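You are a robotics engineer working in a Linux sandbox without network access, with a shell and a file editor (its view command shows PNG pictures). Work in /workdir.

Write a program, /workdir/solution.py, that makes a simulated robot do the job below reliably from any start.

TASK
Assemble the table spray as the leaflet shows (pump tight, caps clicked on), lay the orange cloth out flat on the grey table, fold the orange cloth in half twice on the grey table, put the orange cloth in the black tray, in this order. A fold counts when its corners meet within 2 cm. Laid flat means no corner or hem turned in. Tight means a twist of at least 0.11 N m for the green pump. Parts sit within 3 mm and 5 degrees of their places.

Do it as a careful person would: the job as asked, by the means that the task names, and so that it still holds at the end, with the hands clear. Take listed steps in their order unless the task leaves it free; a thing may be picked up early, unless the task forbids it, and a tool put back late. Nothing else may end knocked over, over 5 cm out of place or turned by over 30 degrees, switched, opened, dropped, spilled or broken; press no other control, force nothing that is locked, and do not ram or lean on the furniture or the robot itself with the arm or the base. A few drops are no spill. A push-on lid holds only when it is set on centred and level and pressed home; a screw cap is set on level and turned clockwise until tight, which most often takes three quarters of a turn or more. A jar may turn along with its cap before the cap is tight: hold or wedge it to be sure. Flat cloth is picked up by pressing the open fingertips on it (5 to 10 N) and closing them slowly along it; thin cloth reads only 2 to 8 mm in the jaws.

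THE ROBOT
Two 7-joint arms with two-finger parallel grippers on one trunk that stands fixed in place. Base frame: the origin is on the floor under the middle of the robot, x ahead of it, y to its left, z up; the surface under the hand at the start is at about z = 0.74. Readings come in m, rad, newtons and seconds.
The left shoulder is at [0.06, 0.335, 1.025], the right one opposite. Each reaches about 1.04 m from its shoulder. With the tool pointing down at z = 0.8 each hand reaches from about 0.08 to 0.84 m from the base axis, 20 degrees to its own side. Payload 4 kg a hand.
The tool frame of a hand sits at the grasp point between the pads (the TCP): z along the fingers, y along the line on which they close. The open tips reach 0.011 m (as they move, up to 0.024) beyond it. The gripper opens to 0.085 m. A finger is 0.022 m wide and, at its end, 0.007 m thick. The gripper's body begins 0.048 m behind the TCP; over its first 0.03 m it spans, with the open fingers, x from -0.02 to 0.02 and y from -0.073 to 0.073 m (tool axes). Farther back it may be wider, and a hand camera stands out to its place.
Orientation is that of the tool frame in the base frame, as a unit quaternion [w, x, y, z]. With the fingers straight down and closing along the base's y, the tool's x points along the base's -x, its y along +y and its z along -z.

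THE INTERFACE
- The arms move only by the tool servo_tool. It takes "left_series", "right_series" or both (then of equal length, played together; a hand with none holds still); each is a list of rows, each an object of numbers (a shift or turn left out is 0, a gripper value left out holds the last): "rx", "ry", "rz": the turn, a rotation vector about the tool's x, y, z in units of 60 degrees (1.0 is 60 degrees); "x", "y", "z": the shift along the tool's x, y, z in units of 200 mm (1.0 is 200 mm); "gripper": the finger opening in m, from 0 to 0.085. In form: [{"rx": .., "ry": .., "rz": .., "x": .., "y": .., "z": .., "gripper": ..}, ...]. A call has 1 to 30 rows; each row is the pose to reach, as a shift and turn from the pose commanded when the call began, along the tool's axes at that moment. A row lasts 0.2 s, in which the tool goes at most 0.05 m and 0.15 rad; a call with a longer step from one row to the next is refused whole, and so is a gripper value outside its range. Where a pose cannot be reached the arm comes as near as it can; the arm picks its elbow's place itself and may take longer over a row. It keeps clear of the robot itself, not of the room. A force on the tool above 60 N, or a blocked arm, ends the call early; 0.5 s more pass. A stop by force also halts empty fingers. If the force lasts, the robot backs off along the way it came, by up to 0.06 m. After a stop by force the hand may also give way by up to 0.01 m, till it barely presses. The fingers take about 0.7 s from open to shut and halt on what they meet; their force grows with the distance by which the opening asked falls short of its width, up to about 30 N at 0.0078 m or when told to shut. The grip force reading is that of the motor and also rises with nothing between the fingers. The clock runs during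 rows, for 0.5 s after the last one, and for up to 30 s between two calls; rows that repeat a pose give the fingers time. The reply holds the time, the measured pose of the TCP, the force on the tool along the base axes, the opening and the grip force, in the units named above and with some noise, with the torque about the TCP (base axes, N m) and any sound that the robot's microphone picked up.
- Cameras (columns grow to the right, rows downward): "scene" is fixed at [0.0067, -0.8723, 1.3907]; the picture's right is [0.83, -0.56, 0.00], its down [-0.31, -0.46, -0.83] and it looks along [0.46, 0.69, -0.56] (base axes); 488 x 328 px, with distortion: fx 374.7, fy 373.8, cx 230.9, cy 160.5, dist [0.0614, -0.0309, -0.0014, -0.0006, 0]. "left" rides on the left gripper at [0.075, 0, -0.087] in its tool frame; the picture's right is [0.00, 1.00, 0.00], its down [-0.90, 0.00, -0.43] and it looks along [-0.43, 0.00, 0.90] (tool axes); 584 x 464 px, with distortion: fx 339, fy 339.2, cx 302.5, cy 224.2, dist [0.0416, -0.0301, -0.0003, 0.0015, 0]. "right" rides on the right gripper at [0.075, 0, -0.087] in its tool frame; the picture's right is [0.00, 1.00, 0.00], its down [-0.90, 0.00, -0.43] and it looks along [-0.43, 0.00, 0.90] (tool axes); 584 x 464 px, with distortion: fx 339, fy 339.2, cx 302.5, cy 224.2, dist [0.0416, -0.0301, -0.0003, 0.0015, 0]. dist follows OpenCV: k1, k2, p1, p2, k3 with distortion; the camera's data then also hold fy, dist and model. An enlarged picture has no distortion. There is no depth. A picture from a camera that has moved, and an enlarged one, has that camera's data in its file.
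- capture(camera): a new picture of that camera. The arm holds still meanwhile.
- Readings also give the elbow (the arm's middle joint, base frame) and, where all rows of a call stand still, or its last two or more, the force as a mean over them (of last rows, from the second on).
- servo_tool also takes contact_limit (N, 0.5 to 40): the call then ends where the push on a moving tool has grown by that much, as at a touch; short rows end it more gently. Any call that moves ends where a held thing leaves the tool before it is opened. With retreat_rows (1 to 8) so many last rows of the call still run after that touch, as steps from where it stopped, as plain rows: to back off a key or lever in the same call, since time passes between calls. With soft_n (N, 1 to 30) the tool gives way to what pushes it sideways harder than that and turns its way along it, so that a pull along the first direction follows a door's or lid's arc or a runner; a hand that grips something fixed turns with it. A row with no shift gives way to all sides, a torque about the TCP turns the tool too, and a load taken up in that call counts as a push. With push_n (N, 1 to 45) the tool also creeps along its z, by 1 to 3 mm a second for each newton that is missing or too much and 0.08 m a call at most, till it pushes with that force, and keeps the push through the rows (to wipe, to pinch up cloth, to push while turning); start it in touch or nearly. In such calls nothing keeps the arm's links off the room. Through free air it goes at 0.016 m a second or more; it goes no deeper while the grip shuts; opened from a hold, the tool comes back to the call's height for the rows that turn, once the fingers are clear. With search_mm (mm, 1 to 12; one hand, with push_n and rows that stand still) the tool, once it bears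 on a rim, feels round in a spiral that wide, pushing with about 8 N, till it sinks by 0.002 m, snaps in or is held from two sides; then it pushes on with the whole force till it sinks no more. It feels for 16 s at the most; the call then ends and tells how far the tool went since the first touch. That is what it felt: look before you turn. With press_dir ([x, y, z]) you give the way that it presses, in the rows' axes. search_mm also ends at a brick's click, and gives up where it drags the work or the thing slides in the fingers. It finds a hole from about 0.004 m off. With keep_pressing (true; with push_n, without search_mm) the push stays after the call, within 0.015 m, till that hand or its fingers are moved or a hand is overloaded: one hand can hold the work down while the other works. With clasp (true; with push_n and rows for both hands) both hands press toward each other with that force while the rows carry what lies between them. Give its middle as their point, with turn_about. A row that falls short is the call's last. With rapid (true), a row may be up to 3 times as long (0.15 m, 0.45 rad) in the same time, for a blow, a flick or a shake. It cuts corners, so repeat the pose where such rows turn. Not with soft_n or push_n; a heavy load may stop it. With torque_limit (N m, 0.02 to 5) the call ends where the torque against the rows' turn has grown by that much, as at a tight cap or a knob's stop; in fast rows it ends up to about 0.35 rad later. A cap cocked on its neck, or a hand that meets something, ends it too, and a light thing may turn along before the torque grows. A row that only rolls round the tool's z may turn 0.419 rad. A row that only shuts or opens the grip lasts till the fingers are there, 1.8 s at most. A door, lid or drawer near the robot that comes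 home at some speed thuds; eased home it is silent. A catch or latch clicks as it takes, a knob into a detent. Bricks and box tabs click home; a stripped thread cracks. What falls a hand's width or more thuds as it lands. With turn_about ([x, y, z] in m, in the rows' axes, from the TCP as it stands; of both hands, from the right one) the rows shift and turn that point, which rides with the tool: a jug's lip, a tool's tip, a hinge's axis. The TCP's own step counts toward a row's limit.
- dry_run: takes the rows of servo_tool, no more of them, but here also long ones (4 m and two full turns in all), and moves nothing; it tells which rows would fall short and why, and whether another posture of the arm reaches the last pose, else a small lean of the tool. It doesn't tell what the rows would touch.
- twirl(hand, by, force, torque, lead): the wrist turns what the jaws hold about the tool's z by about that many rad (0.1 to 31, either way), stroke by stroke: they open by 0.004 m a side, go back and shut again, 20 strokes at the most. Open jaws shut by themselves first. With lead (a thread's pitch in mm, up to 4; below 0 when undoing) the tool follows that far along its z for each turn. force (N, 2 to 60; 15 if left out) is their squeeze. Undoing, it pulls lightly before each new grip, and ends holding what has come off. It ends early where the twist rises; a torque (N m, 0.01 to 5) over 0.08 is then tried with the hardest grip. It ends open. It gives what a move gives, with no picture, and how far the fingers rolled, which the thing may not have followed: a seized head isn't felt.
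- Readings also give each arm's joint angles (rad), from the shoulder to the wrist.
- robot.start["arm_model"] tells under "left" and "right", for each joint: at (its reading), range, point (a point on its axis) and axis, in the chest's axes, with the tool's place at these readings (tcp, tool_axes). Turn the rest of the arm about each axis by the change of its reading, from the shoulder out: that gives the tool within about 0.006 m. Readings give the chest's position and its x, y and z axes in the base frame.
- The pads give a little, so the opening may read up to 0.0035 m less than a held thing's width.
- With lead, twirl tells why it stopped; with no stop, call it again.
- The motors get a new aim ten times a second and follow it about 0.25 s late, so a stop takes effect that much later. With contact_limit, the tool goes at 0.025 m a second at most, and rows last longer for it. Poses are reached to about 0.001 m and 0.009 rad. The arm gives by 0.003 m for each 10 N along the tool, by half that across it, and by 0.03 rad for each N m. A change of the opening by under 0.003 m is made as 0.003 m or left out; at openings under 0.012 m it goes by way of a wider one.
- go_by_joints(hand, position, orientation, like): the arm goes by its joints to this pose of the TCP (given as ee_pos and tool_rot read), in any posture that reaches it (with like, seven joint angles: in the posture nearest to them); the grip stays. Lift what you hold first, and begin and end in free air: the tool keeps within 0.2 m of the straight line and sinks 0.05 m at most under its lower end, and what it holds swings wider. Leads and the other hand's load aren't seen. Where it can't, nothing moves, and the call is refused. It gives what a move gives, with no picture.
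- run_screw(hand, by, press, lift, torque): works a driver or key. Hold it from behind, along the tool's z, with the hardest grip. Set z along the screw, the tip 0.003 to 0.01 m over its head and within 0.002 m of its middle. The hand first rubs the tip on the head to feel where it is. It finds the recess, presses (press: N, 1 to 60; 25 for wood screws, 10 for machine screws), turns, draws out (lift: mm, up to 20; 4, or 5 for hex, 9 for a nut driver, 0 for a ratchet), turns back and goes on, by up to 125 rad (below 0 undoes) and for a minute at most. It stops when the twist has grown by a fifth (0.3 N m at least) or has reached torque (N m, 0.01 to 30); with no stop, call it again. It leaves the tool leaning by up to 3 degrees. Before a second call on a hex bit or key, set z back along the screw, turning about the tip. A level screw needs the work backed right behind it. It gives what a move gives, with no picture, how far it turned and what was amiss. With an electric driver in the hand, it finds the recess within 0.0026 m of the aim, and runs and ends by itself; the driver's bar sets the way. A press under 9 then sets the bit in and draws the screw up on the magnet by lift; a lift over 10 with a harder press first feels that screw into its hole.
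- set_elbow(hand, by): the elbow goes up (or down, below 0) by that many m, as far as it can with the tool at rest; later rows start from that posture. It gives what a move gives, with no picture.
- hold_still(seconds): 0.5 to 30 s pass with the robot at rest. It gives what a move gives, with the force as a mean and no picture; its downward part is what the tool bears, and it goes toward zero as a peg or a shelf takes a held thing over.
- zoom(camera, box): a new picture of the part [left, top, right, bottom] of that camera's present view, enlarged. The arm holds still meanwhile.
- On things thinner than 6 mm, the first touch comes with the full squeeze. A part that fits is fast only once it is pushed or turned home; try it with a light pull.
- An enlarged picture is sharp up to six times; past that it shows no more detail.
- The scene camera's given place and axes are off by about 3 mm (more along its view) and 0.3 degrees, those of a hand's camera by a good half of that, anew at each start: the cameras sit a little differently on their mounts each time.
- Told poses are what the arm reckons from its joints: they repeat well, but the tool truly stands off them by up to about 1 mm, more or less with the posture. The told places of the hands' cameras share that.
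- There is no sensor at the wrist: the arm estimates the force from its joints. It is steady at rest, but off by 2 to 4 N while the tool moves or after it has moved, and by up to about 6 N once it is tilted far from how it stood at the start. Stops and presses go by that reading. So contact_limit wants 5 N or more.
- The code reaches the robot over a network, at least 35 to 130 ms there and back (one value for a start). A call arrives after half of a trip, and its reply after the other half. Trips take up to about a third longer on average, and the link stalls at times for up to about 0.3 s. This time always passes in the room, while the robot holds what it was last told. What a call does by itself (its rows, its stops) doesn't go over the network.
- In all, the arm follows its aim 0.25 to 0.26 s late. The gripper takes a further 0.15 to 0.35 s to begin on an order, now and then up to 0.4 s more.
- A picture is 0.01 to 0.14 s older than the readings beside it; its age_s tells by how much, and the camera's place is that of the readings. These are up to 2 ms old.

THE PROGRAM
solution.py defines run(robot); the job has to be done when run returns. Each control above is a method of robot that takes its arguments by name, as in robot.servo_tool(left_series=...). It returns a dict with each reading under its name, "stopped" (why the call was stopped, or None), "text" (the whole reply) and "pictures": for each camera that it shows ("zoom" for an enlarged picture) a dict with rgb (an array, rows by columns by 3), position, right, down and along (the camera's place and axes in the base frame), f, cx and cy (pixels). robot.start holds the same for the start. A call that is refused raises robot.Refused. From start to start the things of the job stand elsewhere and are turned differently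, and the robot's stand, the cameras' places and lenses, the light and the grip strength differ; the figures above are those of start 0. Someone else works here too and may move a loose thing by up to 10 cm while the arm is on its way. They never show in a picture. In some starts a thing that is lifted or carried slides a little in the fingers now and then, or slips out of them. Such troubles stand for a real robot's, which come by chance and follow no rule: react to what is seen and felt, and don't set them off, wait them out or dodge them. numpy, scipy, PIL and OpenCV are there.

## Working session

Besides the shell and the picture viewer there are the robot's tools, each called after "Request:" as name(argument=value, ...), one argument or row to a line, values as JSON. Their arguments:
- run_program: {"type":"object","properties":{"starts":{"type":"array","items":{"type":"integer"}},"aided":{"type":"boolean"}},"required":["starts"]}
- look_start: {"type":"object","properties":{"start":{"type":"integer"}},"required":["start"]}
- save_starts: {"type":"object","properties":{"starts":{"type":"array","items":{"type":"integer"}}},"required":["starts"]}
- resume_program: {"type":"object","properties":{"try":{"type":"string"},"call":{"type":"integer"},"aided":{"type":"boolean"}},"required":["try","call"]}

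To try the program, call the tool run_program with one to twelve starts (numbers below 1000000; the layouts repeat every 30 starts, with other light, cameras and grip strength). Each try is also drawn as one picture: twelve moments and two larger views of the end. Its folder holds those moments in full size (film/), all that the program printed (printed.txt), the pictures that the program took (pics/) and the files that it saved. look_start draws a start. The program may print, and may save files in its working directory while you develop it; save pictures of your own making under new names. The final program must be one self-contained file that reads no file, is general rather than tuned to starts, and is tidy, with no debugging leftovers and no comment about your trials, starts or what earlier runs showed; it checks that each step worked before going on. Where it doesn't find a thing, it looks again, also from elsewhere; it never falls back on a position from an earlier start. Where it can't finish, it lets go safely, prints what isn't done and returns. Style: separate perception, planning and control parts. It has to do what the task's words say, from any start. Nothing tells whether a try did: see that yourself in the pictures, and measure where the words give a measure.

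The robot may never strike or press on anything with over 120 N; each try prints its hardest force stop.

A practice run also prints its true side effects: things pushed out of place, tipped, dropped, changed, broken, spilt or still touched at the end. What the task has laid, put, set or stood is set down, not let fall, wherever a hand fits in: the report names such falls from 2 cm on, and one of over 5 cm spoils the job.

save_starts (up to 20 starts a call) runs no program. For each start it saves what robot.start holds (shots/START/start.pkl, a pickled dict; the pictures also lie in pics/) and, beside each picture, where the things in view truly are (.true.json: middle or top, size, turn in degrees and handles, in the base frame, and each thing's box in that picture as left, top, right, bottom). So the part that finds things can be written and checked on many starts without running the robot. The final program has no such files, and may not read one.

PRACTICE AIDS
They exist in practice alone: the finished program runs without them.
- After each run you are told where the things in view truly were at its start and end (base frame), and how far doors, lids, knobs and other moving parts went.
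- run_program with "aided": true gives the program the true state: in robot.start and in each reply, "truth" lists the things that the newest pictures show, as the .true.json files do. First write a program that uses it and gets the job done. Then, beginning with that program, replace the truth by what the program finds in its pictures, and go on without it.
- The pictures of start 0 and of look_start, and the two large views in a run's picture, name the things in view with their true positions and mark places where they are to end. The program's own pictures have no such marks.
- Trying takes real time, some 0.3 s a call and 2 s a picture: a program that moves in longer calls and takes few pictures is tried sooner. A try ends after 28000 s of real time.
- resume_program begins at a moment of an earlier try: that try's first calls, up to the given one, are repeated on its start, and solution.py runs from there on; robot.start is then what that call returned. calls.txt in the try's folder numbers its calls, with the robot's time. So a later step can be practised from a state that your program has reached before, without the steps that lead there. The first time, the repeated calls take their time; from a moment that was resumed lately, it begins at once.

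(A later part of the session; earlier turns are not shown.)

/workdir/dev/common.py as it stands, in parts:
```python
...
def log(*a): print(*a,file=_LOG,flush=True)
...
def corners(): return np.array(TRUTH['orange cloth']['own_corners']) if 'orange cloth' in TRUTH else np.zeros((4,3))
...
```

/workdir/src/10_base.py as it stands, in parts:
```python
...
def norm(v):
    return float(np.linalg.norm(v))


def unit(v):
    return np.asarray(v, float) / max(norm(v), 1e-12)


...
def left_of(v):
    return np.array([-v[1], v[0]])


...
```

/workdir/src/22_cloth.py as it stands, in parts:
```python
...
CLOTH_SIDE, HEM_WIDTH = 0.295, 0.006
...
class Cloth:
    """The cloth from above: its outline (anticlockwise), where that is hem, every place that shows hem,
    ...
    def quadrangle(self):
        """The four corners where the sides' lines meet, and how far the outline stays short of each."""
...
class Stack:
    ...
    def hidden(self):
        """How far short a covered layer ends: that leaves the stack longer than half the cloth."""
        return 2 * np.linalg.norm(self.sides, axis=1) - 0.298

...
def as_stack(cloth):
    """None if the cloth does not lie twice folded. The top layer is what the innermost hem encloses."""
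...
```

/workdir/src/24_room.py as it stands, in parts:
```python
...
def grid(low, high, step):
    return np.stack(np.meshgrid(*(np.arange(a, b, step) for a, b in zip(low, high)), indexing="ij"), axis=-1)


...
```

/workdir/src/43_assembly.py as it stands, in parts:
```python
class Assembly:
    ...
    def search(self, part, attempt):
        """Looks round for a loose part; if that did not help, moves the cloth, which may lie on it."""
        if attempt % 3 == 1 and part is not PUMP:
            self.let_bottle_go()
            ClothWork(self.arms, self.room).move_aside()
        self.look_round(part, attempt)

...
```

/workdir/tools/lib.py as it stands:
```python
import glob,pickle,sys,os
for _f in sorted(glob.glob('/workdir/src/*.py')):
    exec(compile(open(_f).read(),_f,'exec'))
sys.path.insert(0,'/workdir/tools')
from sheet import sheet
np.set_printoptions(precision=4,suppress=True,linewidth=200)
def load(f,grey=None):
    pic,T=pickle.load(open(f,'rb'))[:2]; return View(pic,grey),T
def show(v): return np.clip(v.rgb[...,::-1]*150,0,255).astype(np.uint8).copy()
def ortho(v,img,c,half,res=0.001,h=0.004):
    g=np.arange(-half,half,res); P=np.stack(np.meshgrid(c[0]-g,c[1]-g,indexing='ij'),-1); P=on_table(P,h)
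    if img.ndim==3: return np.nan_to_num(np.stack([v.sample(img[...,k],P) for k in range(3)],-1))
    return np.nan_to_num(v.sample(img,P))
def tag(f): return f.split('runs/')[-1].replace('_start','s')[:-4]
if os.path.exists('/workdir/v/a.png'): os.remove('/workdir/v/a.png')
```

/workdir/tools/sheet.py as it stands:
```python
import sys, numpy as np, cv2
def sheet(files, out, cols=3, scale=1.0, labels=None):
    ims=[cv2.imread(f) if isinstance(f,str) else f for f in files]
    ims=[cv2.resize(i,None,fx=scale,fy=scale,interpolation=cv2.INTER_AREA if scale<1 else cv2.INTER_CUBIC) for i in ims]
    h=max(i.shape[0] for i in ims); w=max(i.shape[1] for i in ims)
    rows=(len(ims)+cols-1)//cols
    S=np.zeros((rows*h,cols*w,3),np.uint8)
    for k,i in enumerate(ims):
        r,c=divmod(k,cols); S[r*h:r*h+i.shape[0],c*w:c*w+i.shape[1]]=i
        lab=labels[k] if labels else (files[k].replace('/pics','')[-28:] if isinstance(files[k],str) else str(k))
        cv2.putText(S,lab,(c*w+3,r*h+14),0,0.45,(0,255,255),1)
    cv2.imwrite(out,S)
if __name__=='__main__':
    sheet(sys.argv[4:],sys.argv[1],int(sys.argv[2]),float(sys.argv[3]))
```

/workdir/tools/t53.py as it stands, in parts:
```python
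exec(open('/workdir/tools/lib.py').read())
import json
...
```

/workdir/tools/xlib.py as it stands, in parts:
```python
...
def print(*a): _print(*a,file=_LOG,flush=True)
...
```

```bash
cd /workdir; python tools/t53.py 'runs/054*' v/d54.pkl | wc -l; cat > tools/t54.py <<'E'
exec(open('/workdir/tools/lib.py').read())
mm=lambda a:str(np.round(np.array(a)*1000).astype(int).tolist()).replace(' ','')
def inset(cloth,corners,free):
    sides, offsets = corners[[free - 1, free - 3]] - corners[free], grid((0.0, 0.0), (0.075, 0.075), 0.001)
    ways=np.array([unit(side) for side in sides])
    hems = (cloth.bands - corners[free]) @ np.linalg.inv(ways)
    patches = ndimage.label(KDTree(hems).query(offsets)[0] > HEM_WIDTH)[0]
    if not patches[-1,-1]: return None
    top = offsets[patches == patches[-1, -1]]
    tip = top[top.sum(axis=1) < top.sum(axis=1).min() + 0.004].min(axis=0)
    return corners[free]+(tip-2*HEM_WIDTH)@ways
E=[]
for f in sys.argv[1:]:
  for d,hand,seq in pickle.load(open(f,'rb')):
    for x in seq: x['cl']=Cloth(**x['cloth'])
    c=seq[0]['cl']; q=c.quadrangle()[0]; a=np.array(seq[1]['spine']); M=np.array([a,left_of(a)*hand]); L=seq[0]['L'][:,:2]
    il=np.argmin(np.linalg.norm(q-L[0],axis=1)); ir=np.argmin(np.linalg.norm(q-L[3],axis=1))
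    tl,tr=inset(c,q,il),inset(c,q,ir)
    s=as_stack(seq[1]['cl'])
    if s is None or tl is None or tr is None: print(d[-3:],'none'); continue
    o=np.argsort(-s.ways@a); P=(seq[1]['L'][:,:2]-s.corner)@M.T
    base=(q[il]-s.corner)@M.T; l2=(tl-s.corner)@M.T; rs=(tr-q[ir])@M.T*[-1,1]
    lower=np.maximum.reduce([np.zeros(2),base,l2,[0,s.short[o][1]+rs[1]]])
    tl3=lambda P:max(norm(u-v) for u in P for v in P)
    print(d[-3:],'F1 L',mm((tl-q[il])@M.T),mm((L[:2]-q[il])@M.T),'R',mm(rs),mm((L[2:]-q[ir])@M.T*[-1,1]),'| base',mm(base),mm(l2),'top',mm(s.short[o]),'P',mm(P),'lower',mm(lower),mm(norm(lower)),'true3',mm(tl3(P[:3])),'hid',mm(s.hidden[o]))
E
python tools/t54.py v/d63.pkl v/d54.pkl
```

```text
24
152 F1 L [2,0] [[2,5],[4,0]] R [0,0] [[1,2],[3,5]] | base [4,0] [6,0] top [33,1] P [[5,4],[6,0],[1,1],[33,-1]] lower [6,1] 6 true3 5 hid [24,-3]
152 F1 L [3,2] [[0,0],[4,1]] R [1,11] [[3,15],[4,-1]] | base [10,-1] [13,1] top [14,-1] P [[8,0],[12,1],[3,15],[16,0]] lower [13,10] 16 true3 17 hid [9,-6]
152 F1 L [3,-1] [[1,0],[4,0]] R [1,0] [[1,0],[3,5]] | base [2,0] [5,-1] top [9,3] P [[3,-1],[6,-1],[-2,0],[11,4]] lower [5,3] 6 true3 8 hid [-3,-8]
154 F1 L [3,0] [[0,4],[4,-1]] R [0,6] [[-2,6],[4,-1]] | base [14,-3] [17,-3] top [16,3] P [[16,2],[19,-4],[0,7],[19,2]] lower [17,9] 19 true3 22 hid [19,-7]
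157 F1 L [0,3] [[0,1],[2,5]] R [0,7] [[-2,10],[-4,2]] | base [15,-1] [14,2] top [4,2] P [[12,0],[14,4],[-2,11],[3,2]] lower [15,9] 17 true3 18 hid [0,-4]
158 F1 L [5,0] [[-3,1],[2,0]] R [1,1] [[0,0],[5,-2]] | base [3,2] [8,2] top [13,1] P [[1,2],[6,1],[-4,6],[11,0]] lower [8,2] 8 true3 11 hid [0,-5]
158 F1 L [0,-1] [[-3,1],[-3,0]] R [0,-1] [[1,-2],[2,1]] | base [8,-2] [8,-3] top [13,7] P [[4,0],[4,-2],[-4,4],[11,6]] lower [8,6] 10 true3 10 hid [5,-13]
158 F1 L [1,-2] [[8,12],[-3,1]] R [1,0] [[3,-1],[1,1]] | base [1,0] [2,-2] top [12,4] P [[8,13],[-2,0],[2,2],[10,3]] lower [2,4] 5 true3 17 hid [-3,-6]
159 F1 L [1,-1] [[2,2],[0,0]] R [1,0] [[3,1],[1,5]] | base [9,-2] [10,-3] top [10,3] P [[5,2],[3,-1],[2,-1],[11,3]] lower [10,3] 10 true3 4 hid [8,0]
159 F1 L [0,1] [[0,3],[0,1]] R [0,-1] [[2,1],[2,3]] | base [7,-1] [7,0] top [12,7] P [[8,2],[8,-1],[-1,7],[12,8]] lower [7,6] 9 true3 12 hid [12,-6]
159 F1 L [3,0] [[-3,8],[4,1]] R [0,0] [[3,2],[9,2]] | base [8,0] [11,0] top [17,2] P [[6,7],[14,0],[-1,7],[18,2]] lower [11,2] 11 true3 17 hid [15,0]
161 F1 L [1,13] [[0,16],[5,0]] R [6,-1] [[12,0],[8,3]] | base [1,4] [2,17] top [16,2] P [[-1,20],[5,5],[16,-1],[21,4]] lower [2,17] 17 true3 27 hid [15,6]
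161 F1 L [5,0] [[-2,4],[4,1]] R [-1,3] [[12,0],[5,6]] | base [5,0] [10,0] top [16,0] P [[0,7],[5,4],[16,-1],[0,12]] lower [10,3] 11 true3 17 hid [9,5]
163 F1 L [1,10] [[-1,0],[0,13]] R [2,5] [[2,6],[2,0]] | base [-1,1] [1,11] top [11,2] P [[-1,0],[-3,13],[1,11],[10,2]] lower [1,11] 11 true3 13 hid [1,-7]
166 F1 L [8,-1] [[-2,7],[6,0]] R [0,3] [[-1,8],[9,2]] | base [4,3] [12,2] top [18,-1] P [[0,11],[8,4],[-1,9],[17,1]] lower [12,3] 12 true3 11 hid [7,-3]
168 F1 L [-1,-1] [[1,1],[1,-2]] R [0,0] [[1,-1],[-1,3]] | base [11,2] [10,1] top [7,10] P [[12,4],[11,1],[2,1],[8,8]] lower [11,10] 15 true3 10 hid [10,0]
168 F1 L [1,-1] [[0,11],[2,-1]] R [1,0] [[1,-2],[5,-1]] | base [10,-1] [11,-2] top [21,12] P [[9,11],[11,-2],[1,-2],[17,13]] lower [11,12] 16 true3 15 hid [15,-3]
171 F1 L [0,-1] [[-2,5],[1,0]] R [1,3] [[-3,5],[1,2]] | base [14,-4] [14,-5] top [17,1] P [[16,0],[19,-4],[0,10],[21,3]] lower [14,4] 15 true3 24 hid [23,-11]
171 F1 L [3,2] [[1,-1],[4,5]] R [1,6] [[-3,9],[4,0]] | base [10,1] [13,3] top [21,0] P [[8,1],[12,7],[2,10],[22,-1]] lower [13,6] 15 true3 11 hid [14,-6]
173 F1 L [0,-1] [[0,2],[-1,-1]] R [2,-2] [[0,-3],[-1,0]] | base [1,0] [1,-1] top [8,6] P [[-1,1],[-2,-3],[-1,2],[9,6]] lower [1,4] 4 true3 5 hid [-4,-9]
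173 F1 L [0,-1] [[1,1],[-1,-2]] R [1,0] [[1,-2],[-2,5]] | base [12,-2] [12,-3] top [9,6] P [[12,-1],[10,-4],[3,0],[8,4]] lower [12,6] 14 true3 9 hid [9,-6]
179 F1 L [2,5] [[0,0],[3,4]] R [1,6] [[0,2],[-3,9]] | base [13,1] [15,6] top [17,0] P [[16,0],[19,4],[18,-1],[1,7]] lower [15,6] 16 true3 5 hid [18,-8]
179 F1 L [-1,0] [[2,5],[0,0]] R [0,0] [[-2,-2],[-4,3]] | base [14,0] [13,0] top [16,8] P [[13,4],[12,-2],[2,-1],[16,7]] lower [14,8] 16 true3 12 hid [17,-9]
179 F1 L [0,1] [[1,-1],[1,6]] R [0,6] [[-3,9],[-3,0]] | base [16,-1] [16,0] top [17,2] P [[17,-2],[18,4],[4,9],[22,2]] lower [16,8] 18 true3 17 hid [24,-5]
120 F1 L [0,-2] [[1,6],[1,2]] R [0,1] [[0,3],[-2,7]] | base [14,-3] [14,-5] top [5,6] P [[16,1],[15,-3],[1,0],[6,4]] lower [14,7] 15 true3 15 hid [9,-4]
120 F1 L [2,-3] [[4,0],[1,4]] R [0,-1] [[-3,-1],[-1,1]] | base [10,-1] [12,-4] top [7,9] P [[14,-2],[11,3],[0,5],[8,9]] lower [12,8] 14 true3 16 hid [4,2]
121 F1 L [1,-1] [[-4,8],[1,0]] R [0,-2] [[0,7],[-1,-2]] | base [1,1] [2,0] top [18,7] P [[-3,7],[2,0],[18,3],[-1,-1]] lower [2,5] 6 true3 21 hid [6,-5]
121 F1 L [0,0] [[0,5],[-1,0]] R [1,1] [[0,-1],[-3,13]] | base [13,0] [13,0] top [11,12] P [[8,7],[8,2],[0,-1],[9,12]] lower [13,13] 18 true3 11 hid [6,-1]
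121 F1 L [0,-1] [[-1,-2],[-1,6]] R [2,0] [[1,-2],[2,3]] | base [8,3] [8,2] top [12,10] P [[10,1],[11,8],[-1,-1],[13,7]] lower [8,10] 13 true3 15 hid [9,-3]
122 F1 L [2,-1] [[0,2],[3,0]] R [1,0] [[0,3],[3,0]] | base [9,-5] [11,-6] top [15,7] P [[13,-3],[16,-6],[-2,4],[16,4]] lower [11,7] 13 true3 21 hid [23,-10]
122 F1 L [-1,1] [[1,-2],[0,3]] R [4,0] [[5,0],[1,2]] | base [-3,-4] [-4,-3] top [62,33] P [[-3,-4],[-4,1],[58,-6],[70,-4]] lower [0,33] 33 true3 62 hid [-18,-6]
122 F1 L [0,-1] [[7,1],[2,0]] R [6,0] [[5,-1],[-1,4]] | base [-6,3] [-6,2] top [57,7] P [[3,4],[-3,3],[51,-2],[61,2]] lower [0,7] 7 true3 54 hid [-17,8]
127 F1 L [1,8] [[1,1],[6,11]] R [1,2] [[0,4],[3,-3]] | base [15,5] [16,13] top [17,2] P [[16,5],[18,15],[2,12],[21,1]] lower [16,13] 21 true3 16 hid [23,8]
127 F1 L [0,-2] [[1,1],[2,-1]] R [0,9] [[-1,8],[-2,-1]] | base [17,0] [17,-2] top [18,-1] P [[18,1],[19,-1],[4,10],[22,-3]] lower [17,8] 19 true3 18 hid [26,-6]
128 F1 L [0,1] [[3,2],[-1,6]] R [5,1] [[6,2],[0,2]] | base [6,-2] [6,-1] top [4,2] P [[14,-1],[9,2],[0,6],[4,5]] lower [6,3] 7 true3 15 hid [11,-6]
128 F1 L [7,-1] [[-1,9],[8,4]] R [2,11] [[4,13],[9,2]] | base [11,2] [17,1] top [24,-1] P [[9,10],[18,4],[2,13],[24,-1]] lower [17,10] 20 true3 18 hid [25,5]
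130 F1 L [0,1] [[-1,5],[-1,-2]] R [1,1] [[4,-1],[3,12]] | base [12,-1] [12,0] top [16,12] P [[6,6],[5,0],[0,-1],[14,8]] lower [12,13] 18 true3 9 hid [13,-3]
130 F1 L [0,-2] [[-4,-1],[-3,-3]] R [1,-1] [[4,-1],[2,1]] | base [8,0] [8,-2] top [10,5] P [[5,-1],[5,-3],[-2,2],[7,3]] lower [8,4] 9 true3 9 hid [5,-5]
133 F1 L [-1,-1] [[-1,-2],[0,6]] R [1,1] [[-1,12],[3,-1]] | base [13,4] [12,3] top [12,9] P [[12,2],[12,11],[15,6],[4,-2]] lower [13,10] 16 true3 9 hid [16,5]
133 F1 L [-2,0] [[2,5],[-1,-2]] R [4,0] [[3,-3],[-2,2]] | base [-3,2] [-5,2] top [59,6] P [[1,8],[-1,1],[55,1],[68,11]] lower [0,6] 6 true3 56 hid [-27,1]
133 F1 L [1,-1] [[2,-2],[5,6]] R [1,-2] [[-1,8],[0,-4]] | base [7,2] [8,1] top [20,16] P [[7,1],[10,8],[21,11],[5,0]] lower [8,14] 16 true3 17 hid [16,-2]
134 F1 L [0,0] [[2,0],[-1,-2]] R [3,-2] [[3,-2],[1,-1]] | base [-6,4] [-6,4] top [61,28] P [[0,3],[-3,2],[53,2],[71,7]] lower [0,26] 26 true3 56 hid [-20,5]
134 F1 L [1,-1] [[-1,4],[-1,-3]] R [1,-1] [[4,0],[0,7]] | base [10,2] [11,1] top [21,14] P [[8,5],[8,-2],[5,2],[22,12]] lower [11,13] 17 true3 7 hid [15,-3]
134 F1 L [0,-2] [[1,7],[5,4]] R [1,-1] [[2,0],[2,2]] | base [15,0] [15,-2] top [4,3] P [[19,6],[18,-2],[-1,0],[4,1]] lower [15,2] 15 true3 21 hid [13,-5]
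135 F1 L [4,0] [[-4,4],[1,1]] R [0,1] [[-1,3],[5,1]] | base [2,1] [6,1] top [22,0] P [[-4,4],[1,1],[-2,7],[19,0]] lower [6,1] 6 true3 7 hid [4,-2]
135 F1 L [0,-2] [[-3,-1],[-2,-1]] R [0,1] [[4,3],[3,6]] | base [6,0] [6,-2] top [12,9] P [[7,-1],[7,-2],[-1,0],[10,10]] lower [6,10] 12 true3 8 hid [1,-14]
135 none
136 F1 L [-8,-1] [[0,5],[9,12]] R [0,2] [[3,6],[5,3]] | base [12,-1] [4,-2] top [9,3] P [[13,3],[15,2],[-3,9],[8,5]] lower [12,5] 13 true3 19 hid [14,-3]
```

```bash
cd /workdir; python - <<'E'
import glob,re,collections
for d in sorted(glob.glob('runs/063*')):
    L=open(d+'/log.txt').read().split('\n'); out=[]
    for i,l in enumerate(L):
        if l.startswith('TUG'):
            j=i
            while not L[j].startswith('PLAN tug'): j-=1
            ops=[re.search(r' o([\d.]+)',x).group(1) for x in L[j:i] if ' o0' in x]
            out.append(l.split()[1]+l.split()[3][0]+':'+str(round(1000*min(map(float,ops)),1) if ops else None))
    print(d[-3:],' '.join(out))
E
```

```text
152 f2F:0.0 f2T:2.7 f2T:2.4 stF:0.0 stT:2.7 f2F:0.0 f2F:0.0 f2F:6.9 f2T:3.3 stT:2.4
154 f2F:0.0 f2T:3.6 f2F:0.0 f2T:2.9 stF:0.0 stT:2.9 stT:2.3 stT:3.6
157 
158 f2F:0.0 f2T:2.5 stF:0.0 f2T:2.2 f2F:7.6 stF:7.2 stT:4.7 stF:8.3 stF:7.6 f2F:0.0 f2T:2.9 f2F:6.8 f2F:0.0 stT:2.9 stT:2.2 stT:3.6 stF:8.3
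159 f2T:4.9 stT:2.9 stF:5.6 stT:2.9 stT:2.9 f2T:2.9 f2T:2.9
161 f2F:6.8 f2F:6.4 f2F:8.4 f2F:6.4 stF:6.4 stF:6.8 stF:0.0 stF:0.0 f2F:6.8 f2F:0.0 f2T:4.8 stF:6.4 stF:6.8 stF:6.0 stF:5.6
163 f2T:1.5 f2F:7.2 f2F:6.1 f2T:2.9 stT:3.6 stT:2.9
166 f2T:2.9 stT:2.9
168 f2F:0.0 f2T:2.9 stF:5.6 stF:6.5 stF:6.5 stF:6.5 f2T:2.9 f2T:3.6 f2T:2.9 stT:2.9
171 f2T:2.8 stF:0.0 stF:6.9 f2T:2.8 f2F:0.0 stF:6.0
173 stF:0.0 stF:0.0 stF:0.0 stF:0.0 stF:0.0 stF:0.0 stF:0.0 stF:0.0
179 f2T:2.7 f2T:2.7 f2T:2.7 stT:2.7 f2T:3.2 f2T:2.7 f2T:2.7 f2T:2.7 f2T:2.7 f2T:2.7 f2T:2.5 f2T:4.5 stT:4.7 stF:7.3 stF:7.5 stT:4.5
```

```bash
cd /workdir; cat > tools/t55.py <<'E'
exec(open('/workdir/tools/t54.py').read().split('E=[]')[0])
rows=[]
for f in sys.argv[1:]:
  for k,(d,hand,seq) in enumerate(pickle.load(open(f,'rb'))):
    for x in seq: x['cl']=Cloth(**x['cloth'])
    c=seq[0]['cl']; q=c.quadrangle()[0]; a=np.array(seq[1]['spine']); M=np.array([a,left_of(a)*hand]); L=seq[0]['L'][:,:2]
    il=np.argmin(np.linalg.norm(q-L[0],axis=1)); ir=np.argmin(np.linalg.norm(q-L[3],axis=1))
    tl,tr=inset(c,q,il),inset(c,q,ir); s=as_stack(seq[1]['cl'])
    if s is None or tl is None or tr is None: continue
    o=np.argsort(-s.ways@a)
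    base=(q[il]-s.corner)@M.T; l2=(tl-s.corner)@M.T; rs=(tr-q[ir])@M.T*[-1,1]
    for j,x in enumerate(seq[1:]):
        t=as_stack(x['cl'])
        if t is None or not t.smooth: continue
        oo=np.argsort(-t.ways@np.array(x['spine'])); P=x['L']
        rows.append(dict(id=f'{d[-3:]}.{k}',j=j,tag=x['tag'][4:],short=t.short[oo],hid=t.hidden[oo],base=base,l2=l2,rs=rs,short0=s.short[o],hid0=s.hidden[o],true=max(norm(u-v) for u in P[:,:2] for v in P[:,:2]),true3=max(norm(u-v) for u in P for v in P),P=((P[:,:2]-t.corner)@t.ways.T)[:,oo]))
pickle.dump(rows,open('v/rows.pkl','wb')); print(len(rows))
E
python tools/t55.py v/d63.pkl v/d54.pkl
cat > tools/t56.py <<'E'
import pickle,numpy as np
R=pickle.load(open('v/rows.pkl','rb')); n=np.linalg.norm; mx=np.maximum.reduce
Z=np.zeros(2)
def lower(r): return mx([Z,r['base'],r['l2'],[0,r['short0'][1]+r['rs'][1]]])
def lower2(r): return mx([Z,r['base'],r['l2'],[0,r['rs'][1]]])
E={'old':lambda r:n(mx([r['short'],r['hid']])),
 'track':lambda r:n(mx([r['short'],lower(r)])),
 'track2':lambda r:n(mx([r['short'],lower2(r)])),
 'both':lambda r:n(mx([r['short'],lower2(r),r['hid']])),
 'both-4':lambda r:n(mx([r['short'],lower2(r),r['hid']-0.004])),
 'both b':lambda r:n(mx([r['short'],lower2(r),r['hid']*[0,1]])),
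 'both b+4':lambda r:n(mx([r['short'],lower2(r),r['hid']*[0,1]+[0,0.004]])),
 'stowed':lambda r:n(mx([r['short'],lower2(r)-[0.004*(r['tag']=='st'),0],r['hid']*[0,1]+[0,0.004]])),
 'short':lambda r:n(r['short'])}
for tag in('f2','st'):
  Q=[r for r in R if r['tag']==tag and r['true']<0.04]; T=np.array([r['true'] for r in Q]); print(tag,len(Q),'ok',(T<0.02).sum())
  for k,f in E.items():
    e=np.array([f(r) for r in Q]); o=np.argsort(e)
    print(f'  {k:9s} bias {1000*np.mean(T-e):.1f} sd {1000*np.std(T-e):.1f} max {1000*np.max(T-e):.0f} |',' '.join(f"{t}:{(e<t/1000).sum()}/{((e<t/1000)&(T>0.018)).sum()}/{((e<t/1000)&(T>0.02)).sum()}" for t in (11,12,13,14,15,16,17,18,19,20)))
E
python tools/t56.py
```

```text
181
f2 96 ok 64
  old       bias 3.3 sd 4.6 max 16 | 11:18/1/0 12:29/4/1 13:34/8/3 14:44/10/5 15:56/17/9 16:63/20/10 17:66/22/12 18:70/25/13 19:74/27/14 20:77/30/17
  track     bias 1.6 sd 3.8 max 18 | 11:9/0/0 12:12/1/0 13:16/2/0 14:22/2/0 15:33/4/2 16:40/6/2 17:54/13/6 18:67/21/11 19:73/26/13 20:79/32/18
  track2    bias 2.1 sd 3.6 max 17 | 11:10/0/0 12:16/1/0 13:20/2/0 14:29/2/0 15:40/4/2 16:47/6/2 17:54/12/5 18:72/25/14 19:78/31/17 20:79/32/18
  both      bias 1.4 sd 3.6 max 13 | 11:10/0/0 12:16/1/0 13:18/1/0 14:26/1/0 15:38/4/2 16:45/6/2 17:50/10/3 18:66/21/10 19:72/25/12 20:74/27/14
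  both-4    bias 1.9 sd 3.6 max 15 | 11:10/0/0 12:16/1/0 13:19/2/0 14:28/2/0 15:40/4/2 16:47/6/2 17:52/10/3 18:69/22/11 19:75/28/15 20:77/30/17
  both b    bias 1.9 sd 3.4 max 13 | 11:10/0/0 12:16/1/0 13:19/2/0 14:27/2/0 15:38/4/2 16:46/6/2 17:52/11/4 18:71/24/13 19:77/30/16 20:78/31/17
  both b+4  bias 1.6 sd 3.5 max 13 | 11:8/0/0 12:13/1/0 13:17/2/0 14:26/2/0 15:37/4/2 16:45/6/2 17:50/10/3 18:64/22/12 19:75/30/16 20:77/31/17
  stowed    bias 1.6 sd 3.5 max 13 | 11:8/0/0 12:13/1/0 13:17/2/0 14:26/2/0 15:37/4/2 16:45/6/2 17:50/10/3 18:64/22/12 19:75/30/16 20:77/31/17
  short     bias 4.6 sd 5.1 max 26 | 11:23/4/2 12:32/7/3 13:40/11/5 14:49/12/6 15:60/19/11 16:68/23/13 17:73/27/17 18:79/32/19 19:83/36/22 20:85/38/24
st 84 ok 58
  old       bias 1.2 sd 3.5 max 9 | 11:11/0/0 12:13/0/0 13:25/0/0 14:31/0/0 15:34/0/0 16:42/5/0 17:50/11/3 18:53/13/3 19:55/14/4 20:62/20/7
  track     bias 1.2 sd 3.4 max 9 | 11:4/0/0 12:7/0/0 13:13/1/0 14:18/1/0 15:31/5/3 16:45/10/4 17:50/11/4 18:60/20/10 19:65/23/13 20:71/27/13
  track2    bias 2.0 sd 3.1 max 9 | 11:4/0/0 12:10/0/0 13:22/1/0 14:27/2/0 15:41/7/4 16:50/11/4 17:58/16/7 18:68/24/11 19:71/27/13 20:71/27/13
  both      bias 0.4 sd 3.1 max 8 | 11:4/0/0 12:7/0/0 13:16/0/0 14:21/0/0 15:28/0/0 16:36/4/0 17:46/9/3 18:52/12/3 19:54/13/3 20:62/20/7
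  both-4    bias 1.3 sd 3.0 max 8 | 11:4/0/0 12:9/0/0 13:17/0/0 14:24/2/0 15:35/4/1 16:43/8/1 17:51/11/4 18:63/19/7 19:67/23/10 20:67/23/10
  both b    bias 0.9 sd 3.4 max 9 | 11:4/0/0 12:7/0/0 13:17/1/0 14:22/1/0 15:32/3/2 16:41/8/3 17:51/13/6 18:56/15/6 19:58/16/6 20:66/23/10
  both b+4  bias -0.4 sd 3.7 max 8 | 11:4/0/0 12:6/0/0 13:10/0/0 14:18/1/0 15:27/1/0 16:36/4/2 17:41/6/4 18:47/9/4 19:54/15/6 20:56/16/6
  stowed    bias 0.1 sd 3.9 max 9 | 11:7/0/0 12:11/0/0 13:16/0/0 14:24/1/0 15:34/1/0 16:43/5/3 17:45/7/4 18:48/10/4 19:54/15/6 20:56/16/6
  short     bias 3.4 sd 4.0 max 15 | 11:11/0/0 12:17/0/0 13:32/1/0 14:39/3/1 15:48/8/5 16:58/14/6 17:66/22/10 18:72/28/14 19:75/31/17 20:76/32/18
```

```bash
cd /workdir; grep -B12 -m1 "^TUG" runs/063_start173/log.txt | cut -c1-260; python - <<'E'
import glob,re,collections,numpy as np
rows=[]
for d in sorted(glob.glob('runs/063*')):
    L=open(d+'/log.txt').read().split('\n'); out=[]
    for i,l in enumerate(L):
        if l.startswith('TUG'):
            j=i
            while not L[j].startswith('PLAN tug'): j-=1
            X=[x for x in L[j:i] if ' o0' in x]
            k=[n for n,x in enumerate(X) if 'contact_limit' in x][0]
            F=lambda x:float(re.search(r' F\[(.*?)\]',x).group(1).split(',')[2]); Z=lambda x:float(re.search(r' [LR] \[(.*?)\]',x).group(1).split(',')[2])
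            o=min(float(re.search(r' o([\d.]+)',x).group(1)) for x in X)
            st=[x for x in L[:j] if x.startswith('STACK')][-1]; top=int(st.split(',')[-1][:-1])
            rows.append((round(o*1000,1),d[-3:],l.split()[1],'hover',F(X[k-1]),F(X[k]),'pressed',F(X[k+1]),F(X[k+2]),'z',round(1000*(Z(X[k+1])-0.74),1),round(1000*(Z(X[k+2])-0.74),1),'top',top))
for r in sorted(rows)[::2]: print(*r)
E
```

```text
  [273] 657.1 servo  R [0.2828, -0.2396, 0.9574] y180 l[14.  0.] J[-0.6, -0.3, -0.8, 2.4, -0.3, 0.8, -0.1] F[0.3, -0.3, 1.5] o0.085 g0  
SEEN st t 657.1 sides [147, 152, 147, 149] gaps [0, 1, 3, 5] area 0.0222 hem 0.43 146 True | true 0.26 err1 15 err2 17 tray [5, 4]
STACK st short [14, 5] hid [6, -5]  est 15 true 17 3d 21 [[1,1],[0,-2],[1,4],[16,4]] z [9,12,15,24]
PLAN tug 10 ['right']
  [276] 664.0 servo  R [0.3094, -0.1999, 0.8236] y340 l[0. 0.] J[0.2, 0.4, -0.4, 2.3, 0.3, 0.5, 2.0] F[1.8, -2.3, 0.0] o0.0296 g0  
  [277] 666.2 servo {'contact_limit': 15} R [0.3086, -0.2, 0.7847] y340 l[0. 0.] J[0.3, 0.5, -0.2, 2.4, 0.4, 0.3, 1.9] F[0.9, 0.1, 2.2] o0.0296 g0  
  [278] 668.1 servo {'push_n': 4.0} R [0.3086, -0.1997, 0.7825] y340 l[0. 0.] J[0.3, 0.5, -0.2, 2.4, 0.4, 0.3, 1.9] F[0.6, 0.4, 2.4] o0.0296 g0  
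  [279] 670.7 servo {'push_n': 4.0} R [0.3086, -0.1997, 0.7798] y340 l[0. 0.] J[0.3, 0.5, -0.2, 2.4, 0.4, 0.3, 1.9] F[0.7, 0.6, 2.4] o0.0 g31  
  [280] 674.0 servo {'push_n': 4.0} R [0.3091, -0.199, 0.775] y340 l[0. 0.] J[0.3, 0.5, -0.2, 2.4, 0.4, 0.2, 1.9] F[0.4, 1.5, 3.5] o0.0304 g0  
  [281] 674.8 servo  R [0.3091, -0.1991, 0.7749] y340 l[0. 0.] J[0.3, 0.5, -0.2, 2.4, 0.4, 0.2, 1.9] F[0.4, 1.3, 3.5] o0.0304 g0  
  [282] 676.9 servo  R [0.3084, -0.1995, 0.869] y340 l[0. 0.] J[0.1, 0.3, -0.5, 2.3, 0.2, 0.6, 2.1] F[0.6, 0.2, 0.7] o0.0308 g0  
PINCH False [31]
TUG st B False [31] want [-11, -3] got [0, 1] base [0, -1] all [[0,0],[0,0],[0,0],[0,1]]
0.0 152 f2 hover 0.6 1.7 pressed 3.1 3.6 z 36.7 32.8 top 13
0.0 152 f2 hover 2.1 3.2 pressed 2.0 2.6 z 37.6 32.7 top 13
0.0 154 f2 hover 1.2 2.2 pressed 2.3 4.0 z 36.7 30.8 top 15
0.0 154 st hover 1.9 2.5 pressed 2.3 4.2 z 40.8 34.6 top 20
0.0 158 f2 hover 0.7 1.2 pressed 1.5 3.8 z 35.2 29.9 top 15
0.0 158 st hover 0.3 1.5 pressed 1.3 3.9 z 39.8 34.2 top 18
0.0 161 st hover 0.0 1.9 pressed 0.8 3.6 z 41.2 34.5 top 18
0.0 168 f2 hover -0.2 1.5 pressed 1.4 3.4 z 35.5 30.4 top 16
0.0 171 st hover 0.8 1.2 pressed 1.0 5.0 z 41.9 33.9 top 22
0.0 173 st hover 0.6 0.8 pressed 2.6 3.2 z 40.6 35.5 top 20
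0.0 173 st hover 1.5 0.6 pressed 2.5 2.1 z 39.4 37.3 top 20
0.0 173 st hover 2.2 0.7 pressed 2.0 2.3 z 40.6 37.4 top 20
0.0 173 st hover 2.7 2.8 pressed 3.5 4.2 z 43.1 42.2 top 23
2.2 158 f2 hover 1.7 1.5 pressed 0.7 3.9 z 33.5 30.2 top 10
2.3 154 st hover 2.1 0.9 pressed 0.3 4.2 z 38.3 36.0 top 18
2.4 152 st hover -1.0 2.4 pressed -0.2 5.0 z 39.5 35.5 top 19
2.5 179 f2 hover 0.6 1.2 pressed 2.0 3.7 z 33.3 31.8 top 19
2.7 152 st hover 0.6 0.4 pressed 2.2 3.5 z 36.2 35.9 top 17
2.7 179 f2 hover -0.9 -1.0 pressed 1.8 3.7 z 32.4 31.4 top 10
2.7 179 f2 hover 0.6 2.1 pressed 2.8 4.2 z 31.4 31.1 top 17
2.7 179 f2 hover 0.9 1.7 pressed 2.6 5.3 z 31.5 31.1 top 20
2.7 179 f2 hover 1.5 -0.2 pressed 3.7 3.9 z 31.7 31.6 top 5
2.8 171 f2 hover 0.1 0.9 pressed 2.3 4.2 z 31.8 30.7 top 14
2.9 154 f2 hover 0.5 0.1 pressed 2.8 4.4 z 31.3 31.3 top 15
2.9 158 f2 hover 0.1 0.4 pressed 2.2 3.1 z 31.7 30.6 top 18
2.9 159 f2 hover -2.4 -0.4 pressed 2.4 4.1 z 31.3 30.4 top 10
2.9 159 st hover -1.1 0.1 pressed 3.0 4.2 z 34.8 34.4 top 18
2.9 159 st hover -0.1 -0.1 pressed 2.4 3.8 z 35.6 34.7 top 19
2.9 163 st hover 0.0 -0.2 pressed 4.3 3.9 z 35.1 35.5 top 15
2.9 166 st hover -1.6 -1.3 pressed 5.3 4.3 z 34.4 34.9 top 12
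2.9 168 f2 hover 0.9 1.5 pressed 1.7 3.2 z 37.0 32.0 top 8
2.9 168 st hover 0.8 1.6 pressed 1.9 3.7 z 36.0 35.3 top 13
3.3 152 f2 hover 2.9 3.5 pressed 2.6 3.6 z 34.3 33.2 top 12
3.6 154 st hover 2.0 0.8 pressed 1.5 4.1 z 39.7 35.6 top 18
3.6 163 st hover -0.4 1.0 pressed 2.0 3.6 z 35.9 35.5 top 15
4.5 179 f2 hover -1.3 1.3 pressed 3.6 4.0 z 31.2 31.5 top 18
4.7 158 st hover 0.7 1.2 pressed 1.6 4.8 z 37.3 34.8 top 13
4.8 161 f2 hover 0.6 1.1 pressed 1.2 4.0 z 33.7 32.2 top 14
5.6 159 st hover -0.2 0.7 pressed 1.8 3.9 z 35.2 34.3 top 20
5.6 168 st hover 0.5 0.3 pressed 1.0 4.0 z 38.1 36.8 top 17
6.0 171 st hover 0.6 -0.7 pressed 5.1 4.5 z 34.5 36.0 top 19
6.4 161 f2 hover -0.9 0.5 pressed 2.5 3.7 z 31.6 32.0 top 16
6.4 161 st hover 0.2 1.6 pressed 1.4 3.9 z 40.2 35.7 top 17
6.5 168 st hover -0.3 1.8 pressed 1.5 4.5 z 35.3 35.3 top 18
6.5 168 st hover 1.2 1.1 pressed 2.3 3.6 z 35.8 35.5 top 17
6.8 161 f2 hover 0.0 0.4 pressed 2.3 3.9 z 32.1 32.4 top 13
6.8 161 st hover -0.3 1.3 pressed 0.1 4.0 z 38.7 35.5 top 19
6.9 152 f2 hover 0.1 0.8 pressed 3.2 4.1 z 31.7 32.9 top 13
7.2 158 st hover 0.8 0.2 pressed 1.7 3.7 z 35.3 34.7 top 13
7.3 179 st hover -0.2 0.2 pressed 2.2 4.0 z 35.5 36.0 top 22
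7.6 158 f2 hover 0.5 1.5 pressed 1.2 4.1 z 36.1 30.5 top 9
8.3 158 st hover 0.9 1.2 pressed 0.8 4.0 z 37.9 34.8 top 14
8.4 161 f2 hover -0.5 1.1 pressed 3.2 3.9 z 31.1 32.4 top 15
```

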